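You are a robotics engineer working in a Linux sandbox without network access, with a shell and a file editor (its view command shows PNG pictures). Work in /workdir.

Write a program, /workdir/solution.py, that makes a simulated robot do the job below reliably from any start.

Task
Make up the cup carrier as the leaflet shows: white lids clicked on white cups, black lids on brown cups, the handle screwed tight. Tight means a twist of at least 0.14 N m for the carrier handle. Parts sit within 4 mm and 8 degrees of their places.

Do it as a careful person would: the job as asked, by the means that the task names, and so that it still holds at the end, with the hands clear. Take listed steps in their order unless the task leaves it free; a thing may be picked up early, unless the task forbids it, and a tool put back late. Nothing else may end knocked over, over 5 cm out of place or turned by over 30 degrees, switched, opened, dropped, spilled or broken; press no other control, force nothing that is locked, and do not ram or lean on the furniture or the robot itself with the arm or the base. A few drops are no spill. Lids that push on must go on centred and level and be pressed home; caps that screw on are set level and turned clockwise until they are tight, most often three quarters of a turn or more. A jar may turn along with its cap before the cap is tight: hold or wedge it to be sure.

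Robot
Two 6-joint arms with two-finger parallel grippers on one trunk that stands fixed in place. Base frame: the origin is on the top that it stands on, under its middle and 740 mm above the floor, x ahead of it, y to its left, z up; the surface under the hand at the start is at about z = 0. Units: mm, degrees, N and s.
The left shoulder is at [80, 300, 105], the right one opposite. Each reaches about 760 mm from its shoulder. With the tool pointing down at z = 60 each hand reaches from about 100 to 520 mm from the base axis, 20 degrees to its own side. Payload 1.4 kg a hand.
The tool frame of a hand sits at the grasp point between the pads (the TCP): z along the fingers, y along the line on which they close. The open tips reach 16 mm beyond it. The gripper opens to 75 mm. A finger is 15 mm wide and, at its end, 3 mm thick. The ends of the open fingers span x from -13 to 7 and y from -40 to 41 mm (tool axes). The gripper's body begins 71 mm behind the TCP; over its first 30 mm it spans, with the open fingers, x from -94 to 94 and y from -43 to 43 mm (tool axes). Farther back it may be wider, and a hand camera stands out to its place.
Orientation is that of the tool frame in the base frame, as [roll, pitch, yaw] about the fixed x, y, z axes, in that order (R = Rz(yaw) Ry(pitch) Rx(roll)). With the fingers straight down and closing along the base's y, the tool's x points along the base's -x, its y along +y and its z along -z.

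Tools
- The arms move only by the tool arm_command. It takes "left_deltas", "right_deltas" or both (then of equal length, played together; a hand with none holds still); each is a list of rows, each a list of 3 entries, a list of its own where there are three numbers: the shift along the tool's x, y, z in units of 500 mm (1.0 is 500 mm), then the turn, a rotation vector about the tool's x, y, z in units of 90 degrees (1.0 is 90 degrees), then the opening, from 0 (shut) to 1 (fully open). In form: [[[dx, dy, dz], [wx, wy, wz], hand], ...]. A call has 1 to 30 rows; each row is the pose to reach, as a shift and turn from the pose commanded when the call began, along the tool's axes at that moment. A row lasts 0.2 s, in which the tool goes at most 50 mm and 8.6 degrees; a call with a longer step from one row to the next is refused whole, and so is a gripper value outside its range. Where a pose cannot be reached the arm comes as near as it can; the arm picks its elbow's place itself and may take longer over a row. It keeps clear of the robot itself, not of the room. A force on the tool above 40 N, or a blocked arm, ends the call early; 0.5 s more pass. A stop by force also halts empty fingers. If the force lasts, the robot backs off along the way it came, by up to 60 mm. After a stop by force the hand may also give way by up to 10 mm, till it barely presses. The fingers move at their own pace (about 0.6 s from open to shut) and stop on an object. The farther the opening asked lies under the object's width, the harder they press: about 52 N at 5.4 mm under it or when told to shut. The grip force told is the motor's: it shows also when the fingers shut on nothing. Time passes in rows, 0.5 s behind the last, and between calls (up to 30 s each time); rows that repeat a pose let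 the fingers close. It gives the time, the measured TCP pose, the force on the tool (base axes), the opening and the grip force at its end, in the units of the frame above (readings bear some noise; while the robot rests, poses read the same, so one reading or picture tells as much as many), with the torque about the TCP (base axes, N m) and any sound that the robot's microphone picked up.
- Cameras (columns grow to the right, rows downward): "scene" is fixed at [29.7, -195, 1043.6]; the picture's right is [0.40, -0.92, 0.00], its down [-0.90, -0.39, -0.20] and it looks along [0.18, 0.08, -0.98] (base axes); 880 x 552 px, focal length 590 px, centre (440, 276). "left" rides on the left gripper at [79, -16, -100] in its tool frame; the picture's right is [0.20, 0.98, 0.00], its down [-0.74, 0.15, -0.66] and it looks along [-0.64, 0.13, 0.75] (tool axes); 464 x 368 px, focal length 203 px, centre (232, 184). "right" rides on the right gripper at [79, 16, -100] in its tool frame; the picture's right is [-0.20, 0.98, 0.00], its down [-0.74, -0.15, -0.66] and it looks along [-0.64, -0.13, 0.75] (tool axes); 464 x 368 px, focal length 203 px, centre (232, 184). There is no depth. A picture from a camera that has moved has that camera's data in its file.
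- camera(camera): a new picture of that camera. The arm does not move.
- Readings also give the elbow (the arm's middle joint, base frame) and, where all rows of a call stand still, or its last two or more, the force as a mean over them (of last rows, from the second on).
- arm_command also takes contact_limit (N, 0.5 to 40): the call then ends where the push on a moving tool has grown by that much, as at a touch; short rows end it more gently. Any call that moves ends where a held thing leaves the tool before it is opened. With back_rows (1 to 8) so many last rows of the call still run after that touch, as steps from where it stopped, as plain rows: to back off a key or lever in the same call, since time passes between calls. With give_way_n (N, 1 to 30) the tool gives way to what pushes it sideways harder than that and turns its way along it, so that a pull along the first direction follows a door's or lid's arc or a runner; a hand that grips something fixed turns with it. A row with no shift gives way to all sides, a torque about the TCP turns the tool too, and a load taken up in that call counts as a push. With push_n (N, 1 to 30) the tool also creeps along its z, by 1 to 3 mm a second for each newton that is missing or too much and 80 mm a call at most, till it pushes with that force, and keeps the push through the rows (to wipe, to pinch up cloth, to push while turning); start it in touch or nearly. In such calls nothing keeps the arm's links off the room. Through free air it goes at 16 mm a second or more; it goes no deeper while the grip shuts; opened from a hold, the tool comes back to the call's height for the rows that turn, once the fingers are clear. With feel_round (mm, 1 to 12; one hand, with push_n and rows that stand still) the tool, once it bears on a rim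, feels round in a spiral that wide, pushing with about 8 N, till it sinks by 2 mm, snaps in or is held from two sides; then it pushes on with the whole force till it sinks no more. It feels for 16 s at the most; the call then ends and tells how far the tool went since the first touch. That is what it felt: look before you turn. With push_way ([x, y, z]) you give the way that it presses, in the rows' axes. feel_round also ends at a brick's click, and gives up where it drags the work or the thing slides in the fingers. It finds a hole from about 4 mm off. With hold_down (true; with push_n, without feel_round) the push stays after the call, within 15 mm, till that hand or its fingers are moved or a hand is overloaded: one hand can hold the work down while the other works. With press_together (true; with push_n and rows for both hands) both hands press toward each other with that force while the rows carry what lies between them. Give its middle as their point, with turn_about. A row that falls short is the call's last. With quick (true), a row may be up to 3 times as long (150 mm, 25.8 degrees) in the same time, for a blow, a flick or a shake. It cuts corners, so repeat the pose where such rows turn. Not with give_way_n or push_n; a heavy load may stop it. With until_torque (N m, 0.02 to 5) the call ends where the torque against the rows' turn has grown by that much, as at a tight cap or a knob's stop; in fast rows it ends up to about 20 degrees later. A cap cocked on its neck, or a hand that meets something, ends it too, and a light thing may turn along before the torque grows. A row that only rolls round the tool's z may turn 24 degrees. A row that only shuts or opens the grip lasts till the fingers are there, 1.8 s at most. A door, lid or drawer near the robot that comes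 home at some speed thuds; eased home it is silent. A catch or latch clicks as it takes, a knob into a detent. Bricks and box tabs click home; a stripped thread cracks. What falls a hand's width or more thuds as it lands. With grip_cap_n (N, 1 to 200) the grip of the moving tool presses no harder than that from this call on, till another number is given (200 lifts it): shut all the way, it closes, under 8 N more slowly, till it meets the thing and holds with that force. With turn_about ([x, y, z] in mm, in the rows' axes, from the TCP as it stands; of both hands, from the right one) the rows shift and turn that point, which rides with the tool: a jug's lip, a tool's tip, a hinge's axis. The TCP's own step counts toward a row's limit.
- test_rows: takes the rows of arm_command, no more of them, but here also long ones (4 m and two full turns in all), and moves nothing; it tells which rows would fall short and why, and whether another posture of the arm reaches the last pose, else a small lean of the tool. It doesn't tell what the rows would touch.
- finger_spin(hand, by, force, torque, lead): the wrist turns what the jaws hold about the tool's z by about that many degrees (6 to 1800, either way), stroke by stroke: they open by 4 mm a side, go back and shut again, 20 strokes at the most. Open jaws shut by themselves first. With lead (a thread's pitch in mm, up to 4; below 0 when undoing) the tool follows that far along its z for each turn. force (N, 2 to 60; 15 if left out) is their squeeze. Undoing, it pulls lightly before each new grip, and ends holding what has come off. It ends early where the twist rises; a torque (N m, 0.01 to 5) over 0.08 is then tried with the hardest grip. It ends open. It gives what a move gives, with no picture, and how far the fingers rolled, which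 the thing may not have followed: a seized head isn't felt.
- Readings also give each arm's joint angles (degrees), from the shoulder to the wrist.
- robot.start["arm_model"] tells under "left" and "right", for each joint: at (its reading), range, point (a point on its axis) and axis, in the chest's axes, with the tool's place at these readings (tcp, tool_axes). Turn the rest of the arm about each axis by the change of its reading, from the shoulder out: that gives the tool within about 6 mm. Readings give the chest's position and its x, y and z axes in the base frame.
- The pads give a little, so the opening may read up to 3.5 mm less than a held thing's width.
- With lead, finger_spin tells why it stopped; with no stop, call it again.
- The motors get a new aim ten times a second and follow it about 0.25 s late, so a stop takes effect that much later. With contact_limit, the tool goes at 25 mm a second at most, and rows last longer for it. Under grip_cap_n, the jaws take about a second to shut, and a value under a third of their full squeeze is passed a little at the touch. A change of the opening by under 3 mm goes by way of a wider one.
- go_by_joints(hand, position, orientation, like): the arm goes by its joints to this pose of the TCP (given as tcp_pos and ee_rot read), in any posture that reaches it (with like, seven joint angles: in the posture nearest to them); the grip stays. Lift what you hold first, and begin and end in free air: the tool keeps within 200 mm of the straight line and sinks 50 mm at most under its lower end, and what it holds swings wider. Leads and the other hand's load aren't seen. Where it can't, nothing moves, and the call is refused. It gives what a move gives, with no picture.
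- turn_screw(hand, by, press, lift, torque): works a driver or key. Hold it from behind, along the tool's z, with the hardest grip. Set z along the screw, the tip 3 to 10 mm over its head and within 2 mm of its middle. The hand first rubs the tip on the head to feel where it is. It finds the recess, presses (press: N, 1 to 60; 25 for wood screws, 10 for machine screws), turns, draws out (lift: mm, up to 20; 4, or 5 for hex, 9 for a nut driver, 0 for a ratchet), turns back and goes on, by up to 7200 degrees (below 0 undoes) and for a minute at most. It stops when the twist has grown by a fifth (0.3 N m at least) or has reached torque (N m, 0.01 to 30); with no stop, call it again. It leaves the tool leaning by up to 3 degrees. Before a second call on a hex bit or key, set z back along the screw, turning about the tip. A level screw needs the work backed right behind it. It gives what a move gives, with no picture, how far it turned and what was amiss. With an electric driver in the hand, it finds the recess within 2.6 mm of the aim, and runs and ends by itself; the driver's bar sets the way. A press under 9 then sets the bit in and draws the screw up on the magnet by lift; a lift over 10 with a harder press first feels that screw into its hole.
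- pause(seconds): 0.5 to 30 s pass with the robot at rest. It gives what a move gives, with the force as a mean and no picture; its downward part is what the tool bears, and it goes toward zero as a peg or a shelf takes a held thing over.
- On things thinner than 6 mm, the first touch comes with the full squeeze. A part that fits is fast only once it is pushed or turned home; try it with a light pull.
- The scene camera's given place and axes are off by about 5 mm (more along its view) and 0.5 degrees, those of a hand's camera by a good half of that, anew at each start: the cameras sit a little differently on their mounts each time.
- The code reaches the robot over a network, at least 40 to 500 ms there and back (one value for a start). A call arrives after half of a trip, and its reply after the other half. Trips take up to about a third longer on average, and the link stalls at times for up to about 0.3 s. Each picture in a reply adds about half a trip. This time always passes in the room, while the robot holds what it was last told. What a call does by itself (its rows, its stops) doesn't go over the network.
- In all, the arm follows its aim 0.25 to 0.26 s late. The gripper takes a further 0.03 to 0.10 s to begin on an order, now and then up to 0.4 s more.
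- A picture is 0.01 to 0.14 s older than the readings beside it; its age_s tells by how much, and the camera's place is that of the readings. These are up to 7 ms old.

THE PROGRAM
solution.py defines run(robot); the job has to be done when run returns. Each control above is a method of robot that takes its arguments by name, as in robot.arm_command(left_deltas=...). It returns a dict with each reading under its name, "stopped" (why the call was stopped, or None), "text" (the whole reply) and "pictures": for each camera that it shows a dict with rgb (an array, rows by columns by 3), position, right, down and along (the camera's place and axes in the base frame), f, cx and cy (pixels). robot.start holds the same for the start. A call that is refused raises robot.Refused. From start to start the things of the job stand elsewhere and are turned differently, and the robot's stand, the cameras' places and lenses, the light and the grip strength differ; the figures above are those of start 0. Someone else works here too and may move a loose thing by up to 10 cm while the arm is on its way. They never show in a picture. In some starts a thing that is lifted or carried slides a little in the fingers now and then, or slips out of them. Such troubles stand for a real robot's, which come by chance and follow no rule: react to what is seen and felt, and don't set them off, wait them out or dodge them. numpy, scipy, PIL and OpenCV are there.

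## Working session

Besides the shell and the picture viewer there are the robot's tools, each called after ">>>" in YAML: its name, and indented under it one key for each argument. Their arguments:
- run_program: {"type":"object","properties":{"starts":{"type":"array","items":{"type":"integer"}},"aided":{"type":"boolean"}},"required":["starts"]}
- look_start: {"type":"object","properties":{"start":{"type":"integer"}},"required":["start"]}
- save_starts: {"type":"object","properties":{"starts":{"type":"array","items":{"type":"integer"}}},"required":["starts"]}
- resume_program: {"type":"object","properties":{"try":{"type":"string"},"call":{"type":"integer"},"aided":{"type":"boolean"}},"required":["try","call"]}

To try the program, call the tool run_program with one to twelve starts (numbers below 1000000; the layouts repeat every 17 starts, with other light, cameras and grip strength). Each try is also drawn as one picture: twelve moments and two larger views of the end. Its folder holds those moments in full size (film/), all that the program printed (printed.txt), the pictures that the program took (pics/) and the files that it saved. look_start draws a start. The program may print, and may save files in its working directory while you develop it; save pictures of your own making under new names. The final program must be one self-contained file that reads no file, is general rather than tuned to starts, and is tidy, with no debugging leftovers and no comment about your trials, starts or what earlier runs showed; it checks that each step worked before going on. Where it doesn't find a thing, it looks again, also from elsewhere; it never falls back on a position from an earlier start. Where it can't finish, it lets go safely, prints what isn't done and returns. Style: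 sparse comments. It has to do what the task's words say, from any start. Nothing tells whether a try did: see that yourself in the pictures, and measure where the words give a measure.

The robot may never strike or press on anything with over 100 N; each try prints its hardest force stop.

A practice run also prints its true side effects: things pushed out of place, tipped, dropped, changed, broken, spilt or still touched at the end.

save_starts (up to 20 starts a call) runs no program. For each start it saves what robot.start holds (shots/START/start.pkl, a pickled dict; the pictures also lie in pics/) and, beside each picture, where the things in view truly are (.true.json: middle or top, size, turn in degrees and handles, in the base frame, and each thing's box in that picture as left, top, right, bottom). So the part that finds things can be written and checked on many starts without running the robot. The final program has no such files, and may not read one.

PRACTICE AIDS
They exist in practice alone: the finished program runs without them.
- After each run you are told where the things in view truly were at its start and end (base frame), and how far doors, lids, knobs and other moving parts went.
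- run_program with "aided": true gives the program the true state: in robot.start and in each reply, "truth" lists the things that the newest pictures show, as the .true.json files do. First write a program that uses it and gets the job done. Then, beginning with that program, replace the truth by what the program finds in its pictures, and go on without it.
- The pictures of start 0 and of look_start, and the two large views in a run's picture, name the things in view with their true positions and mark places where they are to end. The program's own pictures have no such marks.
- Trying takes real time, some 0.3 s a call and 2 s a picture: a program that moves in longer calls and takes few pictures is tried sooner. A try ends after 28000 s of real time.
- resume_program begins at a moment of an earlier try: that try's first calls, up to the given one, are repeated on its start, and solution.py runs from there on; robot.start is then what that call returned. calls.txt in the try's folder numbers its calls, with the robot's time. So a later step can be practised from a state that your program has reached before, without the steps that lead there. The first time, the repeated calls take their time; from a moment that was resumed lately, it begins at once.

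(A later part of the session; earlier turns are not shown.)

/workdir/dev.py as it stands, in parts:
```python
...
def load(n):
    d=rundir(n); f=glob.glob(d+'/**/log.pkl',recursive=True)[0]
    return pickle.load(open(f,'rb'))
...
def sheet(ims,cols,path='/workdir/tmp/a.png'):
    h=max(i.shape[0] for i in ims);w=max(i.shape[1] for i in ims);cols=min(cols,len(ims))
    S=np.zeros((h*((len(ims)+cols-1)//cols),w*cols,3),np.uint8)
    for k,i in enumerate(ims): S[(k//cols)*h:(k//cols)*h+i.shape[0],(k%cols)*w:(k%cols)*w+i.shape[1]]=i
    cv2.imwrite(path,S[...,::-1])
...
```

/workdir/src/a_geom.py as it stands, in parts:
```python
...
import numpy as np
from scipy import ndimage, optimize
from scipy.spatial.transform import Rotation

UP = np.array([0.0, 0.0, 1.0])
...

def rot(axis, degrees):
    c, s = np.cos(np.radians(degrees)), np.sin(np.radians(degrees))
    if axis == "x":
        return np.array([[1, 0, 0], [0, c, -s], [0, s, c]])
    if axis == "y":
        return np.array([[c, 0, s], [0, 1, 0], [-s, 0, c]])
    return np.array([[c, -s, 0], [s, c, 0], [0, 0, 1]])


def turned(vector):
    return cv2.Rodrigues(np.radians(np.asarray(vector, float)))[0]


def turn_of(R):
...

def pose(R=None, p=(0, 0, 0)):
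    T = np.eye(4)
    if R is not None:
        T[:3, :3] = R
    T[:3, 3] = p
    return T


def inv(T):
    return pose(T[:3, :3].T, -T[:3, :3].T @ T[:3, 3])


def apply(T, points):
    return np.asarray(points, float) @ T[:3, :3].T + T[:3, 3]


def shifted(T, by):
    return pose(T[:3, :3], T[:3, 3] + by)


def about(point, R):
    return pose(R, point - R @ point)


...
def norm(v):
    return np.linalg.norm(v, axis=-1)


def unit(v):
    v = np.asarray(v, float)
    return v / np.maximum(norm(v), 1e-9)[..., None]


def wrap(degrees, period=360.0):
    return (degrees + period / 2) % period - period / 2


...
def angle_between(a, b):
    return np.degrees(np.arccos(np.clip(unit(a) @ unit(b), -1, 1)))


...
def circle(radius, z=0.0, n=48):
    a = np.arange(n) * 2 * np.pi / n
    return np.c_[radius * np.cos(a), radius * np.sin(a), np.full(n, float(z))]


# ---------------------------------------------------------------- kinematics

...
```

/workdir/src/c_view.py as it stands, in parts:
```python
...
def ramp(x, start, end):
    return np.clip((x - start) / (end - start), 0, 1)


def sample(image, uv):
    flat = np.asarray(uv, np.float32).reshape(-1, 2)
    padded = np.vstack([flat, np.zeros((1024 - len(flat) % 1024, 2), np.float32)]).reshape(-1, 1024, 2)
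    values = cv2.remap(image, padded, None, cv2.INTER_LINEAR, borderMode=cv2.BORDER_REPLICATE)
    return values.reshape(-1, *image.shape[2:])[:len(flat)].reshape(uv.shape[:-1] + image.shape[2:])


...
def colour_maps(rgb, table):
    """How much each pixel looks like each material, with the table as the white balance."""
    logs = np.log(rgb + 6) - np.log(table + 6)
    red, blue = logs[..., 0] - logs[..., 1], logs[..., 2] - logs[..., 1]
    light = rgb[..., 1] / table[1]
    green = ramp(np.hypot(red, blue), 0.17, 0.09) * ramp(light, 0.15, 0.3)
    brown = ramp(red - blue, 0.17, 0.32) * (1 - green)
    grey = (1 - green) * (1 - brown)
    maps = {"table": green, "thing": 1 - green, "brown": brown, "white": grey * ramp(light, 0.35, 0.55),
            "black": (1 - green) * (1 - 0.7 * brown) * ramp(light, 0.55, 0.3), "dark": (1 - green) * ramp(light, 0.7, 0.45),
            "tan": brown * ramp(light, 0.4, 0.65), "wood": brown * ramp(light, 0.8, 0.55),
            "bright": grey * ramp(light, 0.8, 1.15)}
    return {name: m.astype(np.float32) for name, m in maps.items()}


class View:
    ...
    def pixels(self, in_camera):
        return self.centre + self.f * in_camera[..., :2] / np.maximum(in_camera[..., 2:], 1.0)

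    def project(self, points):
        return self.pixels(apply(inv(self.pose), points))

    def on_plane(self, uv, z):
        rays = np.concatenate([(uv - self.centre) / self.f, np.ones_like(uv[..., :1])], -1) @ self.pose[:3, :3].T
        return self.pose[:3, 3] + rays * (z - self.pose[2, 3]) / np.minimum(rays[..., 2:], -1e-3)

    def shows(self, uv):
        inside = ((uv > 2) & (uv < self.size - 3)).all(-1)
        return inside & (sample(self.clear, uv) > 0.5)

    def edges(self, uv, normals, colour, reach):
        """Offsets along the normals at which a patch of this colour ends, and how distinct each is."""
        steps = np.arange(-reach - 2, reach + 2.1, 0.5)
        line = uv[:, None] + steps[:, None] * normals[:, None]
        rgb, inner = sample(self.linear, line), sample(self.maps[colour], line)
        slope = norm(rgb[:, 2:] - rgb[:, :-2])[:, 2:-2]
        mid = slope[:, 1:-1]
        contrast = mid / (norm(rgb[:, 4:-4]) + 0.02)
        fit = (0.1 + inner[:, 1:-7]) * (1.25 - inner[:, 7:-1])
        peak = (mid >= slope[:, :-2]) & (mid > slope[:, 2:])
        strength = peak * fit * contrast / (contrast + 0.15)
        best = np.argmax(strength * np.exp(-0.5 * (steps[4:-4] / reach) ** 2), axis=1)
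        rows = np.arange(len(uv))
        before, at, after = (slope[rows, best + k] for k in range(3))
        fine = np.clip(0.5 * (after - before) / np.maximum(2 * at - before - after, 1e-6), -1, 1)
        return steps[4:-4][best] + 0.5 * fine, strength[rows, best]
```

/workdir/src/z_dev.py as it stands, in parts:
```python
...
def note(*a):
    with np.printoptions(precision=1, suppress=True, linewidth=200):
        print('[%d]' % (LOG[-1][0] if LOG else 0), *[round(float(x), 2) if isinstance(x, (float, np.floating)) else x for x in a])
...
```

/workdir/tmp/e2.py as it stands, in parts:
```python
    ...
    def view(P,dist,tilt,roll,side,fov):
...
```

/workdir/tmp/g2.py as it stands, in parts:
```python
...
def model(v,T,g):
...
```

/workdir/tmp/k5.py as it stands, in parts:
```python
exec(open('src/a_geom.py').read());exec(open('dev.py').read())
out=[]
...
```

```bash
cd /workdir; mkdir -p old; cp src/*.py old/; python3 - <<'E'
s=open('src/a_geom.py').read()
s=s[:s.index('# ---------------------------------------------------------------- kinematics')]
s=s.replace('from scipy import ndimage, optimize\n','from scipy import linalg, ndimage\nfrom scipy.spatial import ConvexHull\n')
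a=s.index('def rot(');b=s.index('def turned')
s=s[:a]+'''def rot(axis, degrees):
    a = np.radians(degrees)
    k = "xyz".index(axis)
    i, j = (k + 1) % 3, (k + 2) % 3
    R = np.zeros(np.shape(a) + (3, 3))
    R[..., k, k] = 1
    R[..., i, i] = R[..., j, j] = np.cos(a)
    R[..., j, i] = np.sin(a)
    R[..., i, j] = -np.sin(a)
    return R


'''+s[b:]
a=s.index('def pose(');b=s.index('def inv')
s=s[:a]+'''def pose(R=np.eye(3), p=(0, 0, 0)):
    T = np.zeros(np.broadcast_shapes(np.shape(R)[:-2], np.shape(p)[:-1]) + (4, 4))
    T[..., :3, :3], T[..., :3, 3], T[..., 3, 3] = R, p, 1
    return T


'''+s[b:]
s=s.replace("return pose(T[:3, :3], T[:3, 3] + by)","return pose(T[..., :3, :3], T[..., :3, 3] + by)")
s+='''def lathe(*profile):
    return np.vstack([circle(radius, z) for radius, z in profile])


def box(x, y, z):
    return np.array(list(itertools.product(x, y, z)), float)


def twists(R, pivot):
    """Motion of space per mm of shift along, and per degree of turn about, axes R at a pivot."""
    turn = np.radians(R)
    return np.block([[R, np.cross(pivot, turn.T).T], [np.zeros((3, 3)), turn]])


# ---------------------------------------------------------------- kinematics

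SHOULDER = np.array([20.0, 0.0, 105.0])
UPPER_ARM = np.array([0.0, 0.0, 264.0])
FOREARM = np.array([-60.0, 0.0, 245.0])
WRIST = np.array([0.0, 0.0, 74.0])
TOOL = np.array([44.0, 0.0, 166.3])
JOINT_AXES = "zyyyxz"
MID_POSTURE = np.array([0.0, 15.0, 95.0, 60.0, 0.0, 0.0])


class Chain:
    """One arm's six joints, counted alike for both sides, and what is known of its errors.

    The state holds a shift and turn for each link and for the camera, then each joint's
    error of scale, then each joint's passing error.
    """

    def __init__(self, side, model):
        s = 1.0 if side == "right" else -1.0
        self.signs = np.array([s, 1, 1, 1, s, s])
        self.foot = np.array([*model["point"][0][:2], 0.0])
        ends = np.array([self.angles(end) for end in np.array(model["range"]).T])
        self.low, self.high = ends.min(0), ends.max(0)
        self.low[2] = 26.0
        self.ideal = pose(p=np.array([self.foot, SHOULDER, UPPER_ARM, FOREARM, WRIST, 0 * UP, [78.8, 16.4 * s, -100]]))
        self.ideal[6, :3, :3] = rot("z", 90 + 11.72 * s) @ rot("x", -41.08)
        self.slop = np.array([0.17, 0.1, 0.1, 0.15, 0.1, 0.1])
        links = np.tile([1.5, 1.5, 1.5, 0.7, 0.7, 0.7], (6, 1))
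        links[range(6), [3 + "xyz".index(a) for a in JOINT_AXES]] = [1, 1.5, 1.5, 2.5, 2, 2.5]
        self.spread = np.r_[links.ravel(), [2.5] * 3, [0.3] * 3, [0.007] * 6, self.slop]
        self.set(np.zeros(len(self.spread)))

    def set(self, state, change=0.0):
        self.state = state + change
        errors = self.state[:42].reshape(7, 6)
        self.links = self.ideal @ pose([turned(e[3:]) for e in errors], errors[:, :3])

    def angles(self, reading):
        return (np.delete(np.asarray(reading, float), 2) - [0, 0, 0, 0, 90, 0]) * self.signs

    def frames(self, q, true=True):
        """The frame after each joint, then the tool's: as they truly lie, or as the robot reads them."""
        q = np.asarray(q, float)
        if true:
            q = q + self.state[42:48] * (q - MID_POSTURE) + self.state[48:]
        T, out = np.eye(4), []
        for k, axis in enumerate(JOINT_AXES):
            T = T @ (self.links if true else self.ideal)[k] @ pose(rot(axis, q[..., k]))
            out.append(T)
        return out + [T @ pose(p=TOOL)]

    def tool(self, q, true=True):
        return self.frames(q, true)[-1]

    def sway(self, q, camera):
        """Motion of the tool, or of its camera, for each entry of the state."""
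        frames = self.frames(q)
        joints = [before @ link for before, link in zip([np.eye(4)] + frames[:5] + frames[6:], self.links)]
        blocks = [twists(T[:3, :3], T[:3, 3]) for T in joints]
        axes = np.array([b[:, 3 + "xyz".index(a)] for b, a in zip(blocks, JOINT_AXES)]).T
        return np.hstack(blocks[:6] + [blocks[6] * camera, axes * (q - MID_POSTURE), axes])

    def solve(self, T, true=True):
        """Joint readings for tool poses; those out of reach get a negative slack."""
        if true:
            q = self.solve(T, False)
            for _ in range(3):
                q = self.solve(self.tool(q, False) @ np.linalg.inv(self.tool(q)) @ T, False)
            return q
        w = T[..., :3, 3] - T[..., :3, :3] @ TOOL - self.foot
        yaw = np.degrees(np.arctan2(w[..., 1], w[..., 0]))
        M = rot("z", -yaw) @ T[..., :3, :3]
        pitch = np.arctan2(M[..., 0, 2], M[..., 2, 2])
        x = norm(w[..., :2]) - SHOULDER[0] - WRIST[2] * np.sin(pitch)
        z = w[..., 2] - SHOULDER[2] - WRIST[2] * np.cos(pitch)
        a, b = norm(UPPER_ARM), norm(FOREARM)
        bend = np.arccos(np.clip((x * x + z * z - a * a - b * b) / (2 * a * b), -1, 1))
        shoulder = np.arctan2(x, z) - np.arctan2(b * np.sin(bend), a + b * np.cos(bend))
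        elbow = bend - np.arctan2(FOREARM[0], FOREARM[2])
        rest = [shoulder, elbow, pitch - shoulder - elbow, -np.arcsin(np.clip(M[..., 1, 2], -1, 1)),
                np.arctan2(M[..., 1, 0], M[..., 1, 1])]
        return wrap(np.stack([yaw, *np.degrees(rest)], -1))

    def slack(self, q):
        return np.minimum(q - self.low, self.high - q).min(-1)
'''
open('src/a_geom.py','w').write(s)
E
cat > src/b_body.py <<'E'


# ---------------------------------------------------------------- shapes

COMPASS = unit(np.vstack([circle(1, z, 12) for z in (-1, 0, 1)]))


class Solid:
    """A convex piece of a thing."""

    def __init__(self, points, colour=None):
        self.points, self.colour = np.asarray(points, float), colour
        self.middle = (self.points.min(0) + self.points.max(0)) / 2
        self.radius = norm(self.points - self.middle).max()
        faces = ConvexHull(self.points[::4] if len(self.points) > 90 else self.points).equations[:, :3]
        self.normals = unit(np.unique(np.vstack([faces, COMPASS]).round(2), axis=0))
        self.offsets = (self.points @ self.normals.T).max(0)

    def distance(self, p):
        return (p @ self.normals.T - self.offsets).max(-1)

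    def blocks(self, eye, points, margin):
        """Which of the lines from the eye to these points pass through it."""
        start = self.normals @ eye - self.offsets - margin
        rate = (points - eye) @ self.normals.T
        t = -start / np.where(np.abs(rate) < 1e-9, 1e-9, rate)
        return np.where(rate < 0, t, 0).max(1) < np.where(rate >= 0, t, 1).min(1)


class Shape:
    """Solids, painted rings (middle, radius, side, colour) and the point by which it is spotted."""

    def __init__(self, name, solids, middle, rings=(), noise=0.5):
        self.name, self.solids, self.rings, self.noise = name, solids, rings, noise
        self.middle = np.array(middle, float)
        self.points = np.vstack([s.points for s in solids])

    def distance(self, p):
        return np.min([s.distance(p) for s in self.solids], axis=0)


CARRIER_TOP = 34.0
CARRIER_FLOOR = 6.0
STUD_TOP = 48.0
CUP_HEIGHT = 57.0
BAR_HEIGHT = 100.0
WELLS = [(np.array([41.0 * x, 41.0 * y, 0.0]), "white" if x == y else "tan") for x in (1, -1) for y in (1, -1)]
LEAFLET_SLOPE = np.array([0.0, 0.454, 0.891])

CARRIER = Shape("carrier", [Solid(box((-82, 82), (-82, 82), (0, CARRIER_TOP)), "thing"),
                            Solid(lathe((2.5, CARRIER_TOP), (2.5, STUD_TOP)))], (0, 0, CARRIER_TOP),
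                [(at + 34.4 * UP, radius, side, colour) for at, colour in WELLS
                 for radius, side in ((31.5, 1), (25.5, -1))], noise=0.2)
CUP = Shape("cup", [Solid(lathe((19, 0), (25.5, 55)), "paper"),
                    Solid(lathe((26.3, 54.5), (27, 55.7), (26.3, CUP_HEIGHT)), "paper")], (0, 0, 32))
WHITE_LID, BLACK_LID = (Shape("lid", [Solid(lathe((30.5, 0), (30, 6)), colour),
                                      Solid(lathe((25, 6), (22.5, 17)), colour)], (0, 0, 7))
                        for colour in ("white", "black"))
HANDLE = Shape("handle", [Solid(lathe((9, -28), (10, -27), (10, 27), (9, 28))[:, ::-1] + BAR_HEIGHT * UP, "brown"),
                          Solid(lathe((4.5, 10), (4.5, 92)), "steel"),
                          Solid(lathe((6.5, 0), (6.5, 10)), "steel")], BAR_HEIGHT * UP)
BLOCK = Shape("block", [Solid(box((-28, 28), (-28, 28), (0, 18)), "brown"), Solid(lathe((2, 18), (2, 26)))], (0, 0, 10))
LEAFLET = Shape("leaflet", [Solid(np.vstack([box((-210, 210), (0, 193), [0]), box((-210, 210), [135], [265])]))],
                (0, 90, 100))
MAST = Shape("mast", [Solid(lathe((52, 0), (52, 50), (40, 110))),
                      Solid(np.vstack([circle(26, 100), circle(30, 750) - [150, 0, 0]]))], (0, 0, 0))
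ARM_FOOT = Shape("foot", [Solid(box((-38, 38), (-102, 102), (0, 20))), Solid(lathe((45, 0), (55, 140)))], (0, 0, 0))
WALL = Shape("wall", [Solid(box((-1500, 1500), (0, 300), (0, 1500)))], (0, 0, 0))

FINGER_TIP = np.array([(5.5, 0, 16), (5.5, 3, 16), (-5, 0, 16), (-5, 3, 16),
                       (6.5, 0, -14), (6.5, 8, -14), (-30, 0, -14), (-30, 8, -14)], float)
FINGER_ROOT = np.vstack([FINGER_TIP[4:], box([7], (0, 23), (-50, -68)), box([-95], (0, 23), (-50, -68))])
PALM = np.vstack([box((-92, 7), (-43, 43), (-61, -71)), box((-92, 7), (-43, 43), [-110])])
FINGER_BALLS = np.array([(x, y, z, r) for xs, y, z, r in (
    ((-2.5, 3.5), 1.5, 13.5, 2.5), ((-11, -4, 3.5), 2.2, 4, 3), ((-21, -9, 2.5), 3.2, -8, 4),
    ((-32, -16, 1), 5.5, -22, 6), ((-50, -34, -18, -2), 8.5, -38, 9),
    ((-85, -65, -45, -25, -5), 12, -57, 12)) for x in xs], float)
PALM_BALLS = np.array([(x, y, -76, 15) for x in (-80, -56, -32, -8) for y in (-28, 0, 28)]
                      + [(-44, 0, z, 31) for z in (-110, -140, -168)] + [(-82, 0, -92, 16)], float)
CAMERA_BALLS = np.array([(79, 16, -102, 19), (50, 12, -104, 8), (25, 9, -105, 8), (0, 6, -107, 8)], float)
LINK_BALLS = {
    3: np.array([(-52, 0, 74, 32), (-78, 0, 74, 32), (-35, 0, 35, 28), (0, 0, 0, 42)], float),
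    2: np.array([(-60, 0, z, 36) for z in range(10, 240, 45)] + [(0, 0, 0, 45)], float),
    1: np.array([(0, 0, z, 36) for z in range(60, 260, 45)], float)}


def both_fingers(part, opening):
    one = part + np.eye(part.shape[1])[1] * opening / 2
    return [one, one * (1 - 2 * np.eye(part.shape[1])[1])]


def moved(T, balls):
    centres = balls[:, :3] @ np.swapaxes(T[..., :3, :3], -1, -2) + T[..., None, :3, 3]
    return np.concatenate([centres, np.broadcast_to(balls[:, 3:], centres.shape[:-1] + (1,))], -1)
E
python3 - <<'E'
s=open('/workdir/src/c_view.py').read()
a=s.index('    maps = {"table"');b=s.index('    return {name: m.astype')
s=s[:a]+'''    maps = {"table": green, "thing": 1 - green, "brown": brown, "white": grey * ramp(light, 0.35, 0.55),
            "black": (1 - green) * (1 - 0.7 * brown) * ramp(light, 0.6, 0.35),
            "tan": brown * ramp(light, 0.4, 0.65), "wood": brown * ramp(light, 0.8, 0.55),
            "paper": (1 - green) * ramp(light, 0.25, 0.5), "steel": np.full_like(green, 0.6)}
'''+s[b:]
s=s.replace("""    def edges(self""",'''    def paint(self, image, points, value):
        """Fills the patch that the hull of these points covers."""
        p = apply(inv(self.pose), points)
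        ahead, behind = p[p[:, 2] > 15], p[p[:, 2] <= 15]
        if len(ahead) and len(behind):
            a, b = ahead[:, None], behind[None]
            ahead = np.vstack([ahead, (a + (b - a) * (a[..., 2:] - 15) / (a - b)[..., 2:]).reshape(-1, 3)])
        if len(ahead):
            cv2.fillConvexPoly(image, cv2.convexHull(self.pixels(ahead).round().astype(np.int32)), value)

    def outline(self, shape, T):
        """Points of a shape (in its own frame) on the edges that it shows, their outward normals, their colours."""
        to_camera = inv(self.pose) @ T
        solids = [s for s in shape.solids if s.colour and apply(to_camera, s.points)[:, 2].min() > 10]
        corners = [self.pixels(apply(to_camera, s.points)) for s in solids]
        hulls = [cv2.convexHull(uv.astype(np.float32), returnPoints=False)[:, 0] for uv in corners]
        sides = [uv[np.roll(h, -1)] - uv[h] for uv, h in zip(corners, hulls)]
        outward = [unit(d[:, ::-1] * [1, -1]) for d in sides]
        parts = [(np.zeros((0, 3)), np.zeros((0, 2)), np.full(0, ""))]
        for k, (solid, hull) in enumerate(zip(solids, hulls)):
            run = np.r_[0, np.cumsum(norm(sides[k]))]
            at = np.arange(1, run[-1], max(2.0, run[-1] / 130))
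            i = np.searchsorted(run, at) - 1
            share = ((at - run[i]) / (run[i + 1] - run[i]))[:, None]
            points = solid.points[hull[i]] * (1 - share) + solid.points[np.roll(hull, -1)[i]] * share
            uv = self.pixels(apply(to_camera, points))
            free = np.ones(len(uv), bool)
            for j in set(range(len(solids))) - {k}:
                free &= (uv @ outward[j].T - (corners[j][hulls[j]] * outward[j]).sum(1)).max(1) > 0
            parts.append((points[free], outward[k][i][free], np.full(free.sum(), solid.colour)))
        for middle, radius, side, colour in shape.rings:
            points = circle(radius) + middle
            p = apply(to_camera, points)
            if p[:, 2].min() > 10:
                uv = self.pixels(p)
                along = unit(np.roll(uv, -1, 0) - np.roll(uv, 1, 0))
                parts.append((points, side * along[:, ::-1] * [-1, 1], np.full(len(uv), colour)))
        return [np.concatenate(column) for column in zip(*parts)]

    def match(self, uv, normals, colours, reach):
        """The shift in the picture at which an outline fits best, and how well (0 to 1)."""
        gap = np.clip(np.ptp(uv, axis=0).max() / 30, 1.5, 2.5)
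        steps = np.arange(-int(reach / gap), int(reach / gap) + 1) * gap
        shifts = np.stack(np.meshgrid(steps, steps), -1).reshape(-1, 1, 2)
        scores = []
        for colour in set(colours) - {"steel"}:
            k = np.flatnonzero(colours == colour)[::1 + len(uv) // 120]
            inner, outer = (sample(self.maps[colour], uv[k] + d * normals[k] + shifts) for d in (-gap, gap))
            scores.append(np.where(self.shows(uv[k] + shifts), inner * (1 - outer), 0.25))
        if not scores:
            return np.zeros(2), 0.0
        scores = np.hstack(scores).mean(1)
        best = np.argmax(scores - 0.08 * norm(shifts[:, 0]) / max(reach, 1))
        return shifts[best, 0], scores[best]

    def edges(self''')
open('/workdir/src/c_view.py','w').write(s)
E
cat > tmp/s1.py <<'E'
for f in ('a_geom','b_body','c_view'): exec(open(f'src/{f}.py').read())
exec(open('dev.py').read())
out=[]
for s in (6,11,2,14):
    d=pickle.load(open(f'shots/{s}/start.pkl','rb'));v=View(d['pictures']['scene'],None);im=d['pictures']['scene']['rgb'].copy()
    import json
    t=[t for t in json.load(open(f'shots/{s}/pics/000_scene.true.json'))['things'] if t['name']=='leaflet'][0]
    TL=pose(rot('z',t['yaw']),[*t['centre'][:2],0])@pose(p=[0,-96.5,0])
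    for sh,T in ((MAST,pose()),(ARM_FOOT,pose(p=[60,300,0])),(ARM_FOOT,pose(p=[60,-300,0])),(LEAFLET,TL)):
        for so in sh.solids:
            m=np.zeros(im.shape[:2],np.uint8);v.paint(m,apply(T,so.points),1);im[(m-cv2.erode(m,None))>0]=255,0,0
    out.append(im)
sheet(out,2)
E
python3 tmp/s1.py
```

```text
(no output)
```

View /workdir/tmp/a.png

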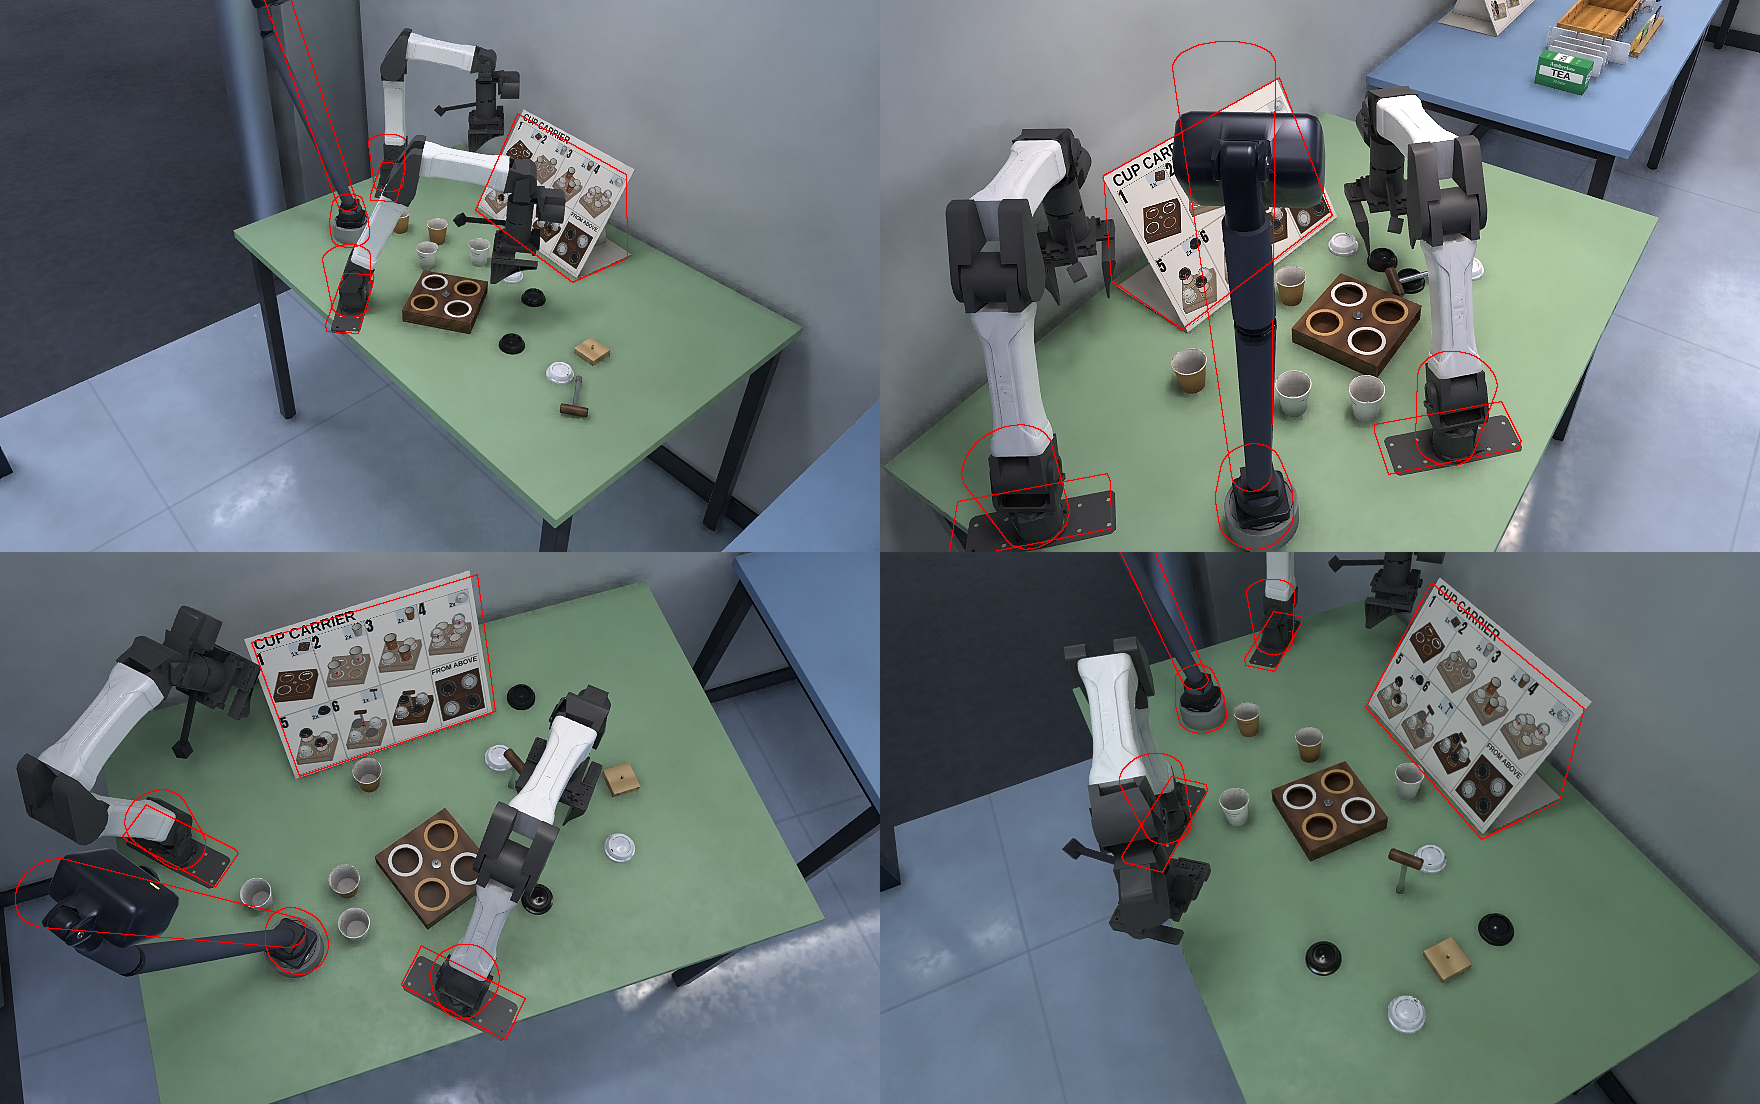

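```bash
cd /workdir; cat > tmp/s2.py <<'E'
for f in ('a_geom','b_body','c_view'): exec(open(f'src/{f}.py').read())
exec(open('dev.py').read())
def tri(obs):
    A=0;b=0
    for s,uv in obs:
        v=View(pickle.load(open(f'shots/{s}/start.pkl','rb'))['pictures']['scene'],None);d=unit(v.on_plane(np.array(uv,float),0)-v.pose[:3,3]);M=np.eye(3)-np.outer(d,d);A=A+M;b=b+M@v.pose[:3,3]
    return np.linalg.solve(A,b)
print('knee',tri([(2,(130,405)),(11,(375,335)),(7,(775,295))]),'head',tri([(2,(118,343)),(11,(370,160)),(7,(780,240)),(12,(207,335))]))
print('leaf',tri([(6,(634,168)),(2,(470,19)),(14,(711,147))][2:]+[(14,(711,147))]) if 0 else '')
import json
for s,uv in ((6,(634,168)),(2,(470,19)),(14,(711,147)),(14,(560,25))):
    v=View(pickle.load(open(f'shots/{s}/start.pkl','rb'))['pictures']['scene'],None)
    t=[t for t in json.load(open(f'shots/{s}/pics/000_scene.true.json'))['things'] if t['name']=='leaflet'][0]
    TL=pose(rot('z',t['yaw']),[*t['centre'][:2],0])@pose(p=[0,-96.5,0]);print(apply(inv(TL),v.on_plane(np.array(uv,float),265)))
v=View(pickle.load(open(f'shots/7/start.pkl','rb'))['pictures']['scene'],None);TL=pose(rot('z',-132),[535,-65,0])@pose(p=[0,-96.5,0])
g=np.mgrid[330:-20:-1,-240:240];P=np.stack([g[1],g[0]*.5,g[0]*.866],-1);im=sample(v.rgb,v.project(apply(TL,P))).astype(np.uint8);im[30::50,40::50]=255,0,0
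sheet([im,np.dstack([(255*sample(v.maps['brown'],v.project(apply(TL,P)))).astype(np.uint8)]*3)],2)
E
python3 tmp/s2.py
cat > src/d_world.py <<'E'


# ---------------------------------------------------------------- where things are

FAR_OFF = (40, 40, 0.15, 0.15, 0.15, 25)
NUDGED = (2.5, 2.5, 0.15, 0.15, 0.15, 4)
RIGID = (0, 0, 0, 0, 0, 0)


class Thing:
    """A pose with its uncertainty, in the room or relative to what holds it."""

    def __init__(self, shape, local, parent=None):
        self.shape, self.state, self.parent = shape, local, parent
        self.span = None
        self.votes = {"white": 0.0, "tan": 0.0}
        self.verdict = "hidden"

    @property
    def pose(self):
        return self.state if self.parent is None else self.parent.pose @ self.state

    @property
    def at(self):
        return self.pose[:3, 3]

    @property
    def middle(self):
        return apply(self.pose, self.shape.middle)

    @property
    def lean(self):
        return angle_between(self.pose[:3, 2], UP)

    @property
    def colour(self):
        return max(self.votes, key=self.votes.get) if self.shape is CUP else self.shape.solids[0].colour

    def pivot(self, state):
        return np.zeros(3) if self.parent and not isinstance(self.parent, Thing) else state[:3, 3]

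    def set(self, state, change):
        self.state = shifted(about(self.pivot(state), turned(change[3:])) @ state, change[:3])

    def sway(self):
        frame = np.eye(4) if self.parent is None else self.parent.pose
        own = [(self.span, twists(frame[:3, :3], apply(frame, self.pivot(self.state))))]
        return own if self.parent is None else own + self.parent.sway()


class Belief:
    """A Kalman filter over the arms' errors, the cameras and the things together."""

    def __init__(self):
        self.nodes = []
        self.cov = np.zeros((0, 0))

    def add(self, node, spread):
        node.span = slice(len(self.cov), len(self.cov) + len(spread))
        self.cov = linalg.block_diag(self.cov, np.diag(np.square(spread)))
        self.nodes.append(node)
        return node

    def loosen(self, node, spread, keep=1.0):
        k = np.arange(node.span.start, node.span.stop)[-len(spread):]
        self.cov[k] *= keep
        self.cov[:, k] *= keep
        self.cov[k, k] += np.square(spread)

    def fit(self, view, thing, visible, reach, least=0.55, bound=30.0):
        """Fits a thing's outline to a picture and, if that agrees with the belief, takes it in."""
        before = {node: node.state for node in self.nodes}
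        change = np.zeros(len(self.cov))
        quality = surprise = 0.0
        for step, width in enumerate((reach, 6, 4, 3, 2, 2)):
            points, normals, colours = visible()
            if len(points) < 12:
                quality = 0.0
                break
            world = apply(thing.pose, points)
            uv = view.project(world)
            if step == 0:
                shift, _ = view.match(uv, normals, colours, width)
                offsets, weights = normals @ shift, np.full(len(uv), 0.1)
            else:
                offsets, strength = np.zeros((2, len(uv)))
                for colour in set(colours):
                    k = colours == colour
                    offsets[k], strength[k] = view.edges(uv[k], normals[k], colour, width)
                weights = ramp(strength, 0.08, 0.35)
                quality = np.mean(ramp(strength, 0.08, 0.25) * (np.abs(offsets) < 1.0))
            rows = view.slopes(world, normals)
            relative = self.relative(view, thing)
            spread = self.cov @ relative.T
            prior = linalg.block_diag(relative @ spread, 0.25 ** 2)
            aim = offsets + rows @ relative @ change
            rows = np.c_[rows, np.ones(len(rows))]
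            weights = weights / (thing.shape.noise ** 2 * max(1.0, len(uv) / 30))
            miss = offsets * (step > 0)
            for scale in (1.0, 0.5, 0.25):
                weighted = rows.T * weights / (1 + (miss / (scale * width)) ** 2) ** 2
                gain = np.linalg.solve(np.eye(7) + weighted @ rows @ prior, weighted)
                miss = aim - rows @ prior @ gain @ aim
            pull = (gain @ aim)[:6]
            change, surprise = spread @ pull, pull @ prior[:6, :6] @ pull
            self.update(before, change, view)
        note("    fit", thing.shape.name, len(points), quality, surprise) if VERBOSE else None  # dev
        if quality < least or surprise > bound:
            self.update(before, 0 * change, view)
            return False
        self.cov -= spread @ (gain @ rows)[:6, :6] @ spread.T
        self.cov = (self.cov + self.cov.T) / 2
        return True

    def update(self, before, change, view):
        for node, state in before.items():
            if node.state is not state or change[node.span].any():
                node.set(state, change[node.span])
        view.pose = view.eye.pose

    def relative(self, view, thing):
        out = np.zeros((6, len(self.cov)))
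        for sign, parts in ((1, thing.sway()), (-1, view.eye.sway())):
            for span, block in parts:
                out[:, span] += sign * block
        return out

    def doubt(self, view, thing):
        """How far off, in pixels, the thing may be from where it is expected."""
        rows = view.slopes(np.array([thing.middle] * 2), np.eye(2)) @ self.relative(view, thing)
        return np.sqrt(max(np.linalg.eigvalsh(rows @ self.cov @ rows.T)[-1], 0))


class HandEye:
    """A hand's camera at one posture."""

    def __init__(self, chain, q):
        self.chain, self.q = chain, q

    @property
    def pose(self):
        return self.chain.tool(self.q) @ self.chain.links[6]

    def sway(self):
        return [(self.chain.span, self.chain.sway(self.q, True))]
E
python3 - <<'E'
s=open('/workdir/src/c_view.py').read()
s=s.replace("""    def shows(self""",'''    def slopes(self, points, normals):
        """How points move along these normals in the picture for a small motion of space."""
        p = apply(inv(self.pose), points)
        along = np.c_[normals, -(normals * p[:, :2]).sum(1) / p[:, 2]] * self.f / p[:, 2:] @ self.pose[:3, :3].T
        return np.c_[along, np.cross(points, along)]

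    def shows(self''')
open('/workdir/src/c_view.py','w').write(s)
E
```

```text
knee [-162.6    -0.17  539.93] head [-118.93   -7.85  648.55]
leaf 
[197.01 174.7  265.  ]
[200.06 144.75 265.  ]
[199.34 161.41 265.  ]
[-217.53  161.1   265.  ]
```

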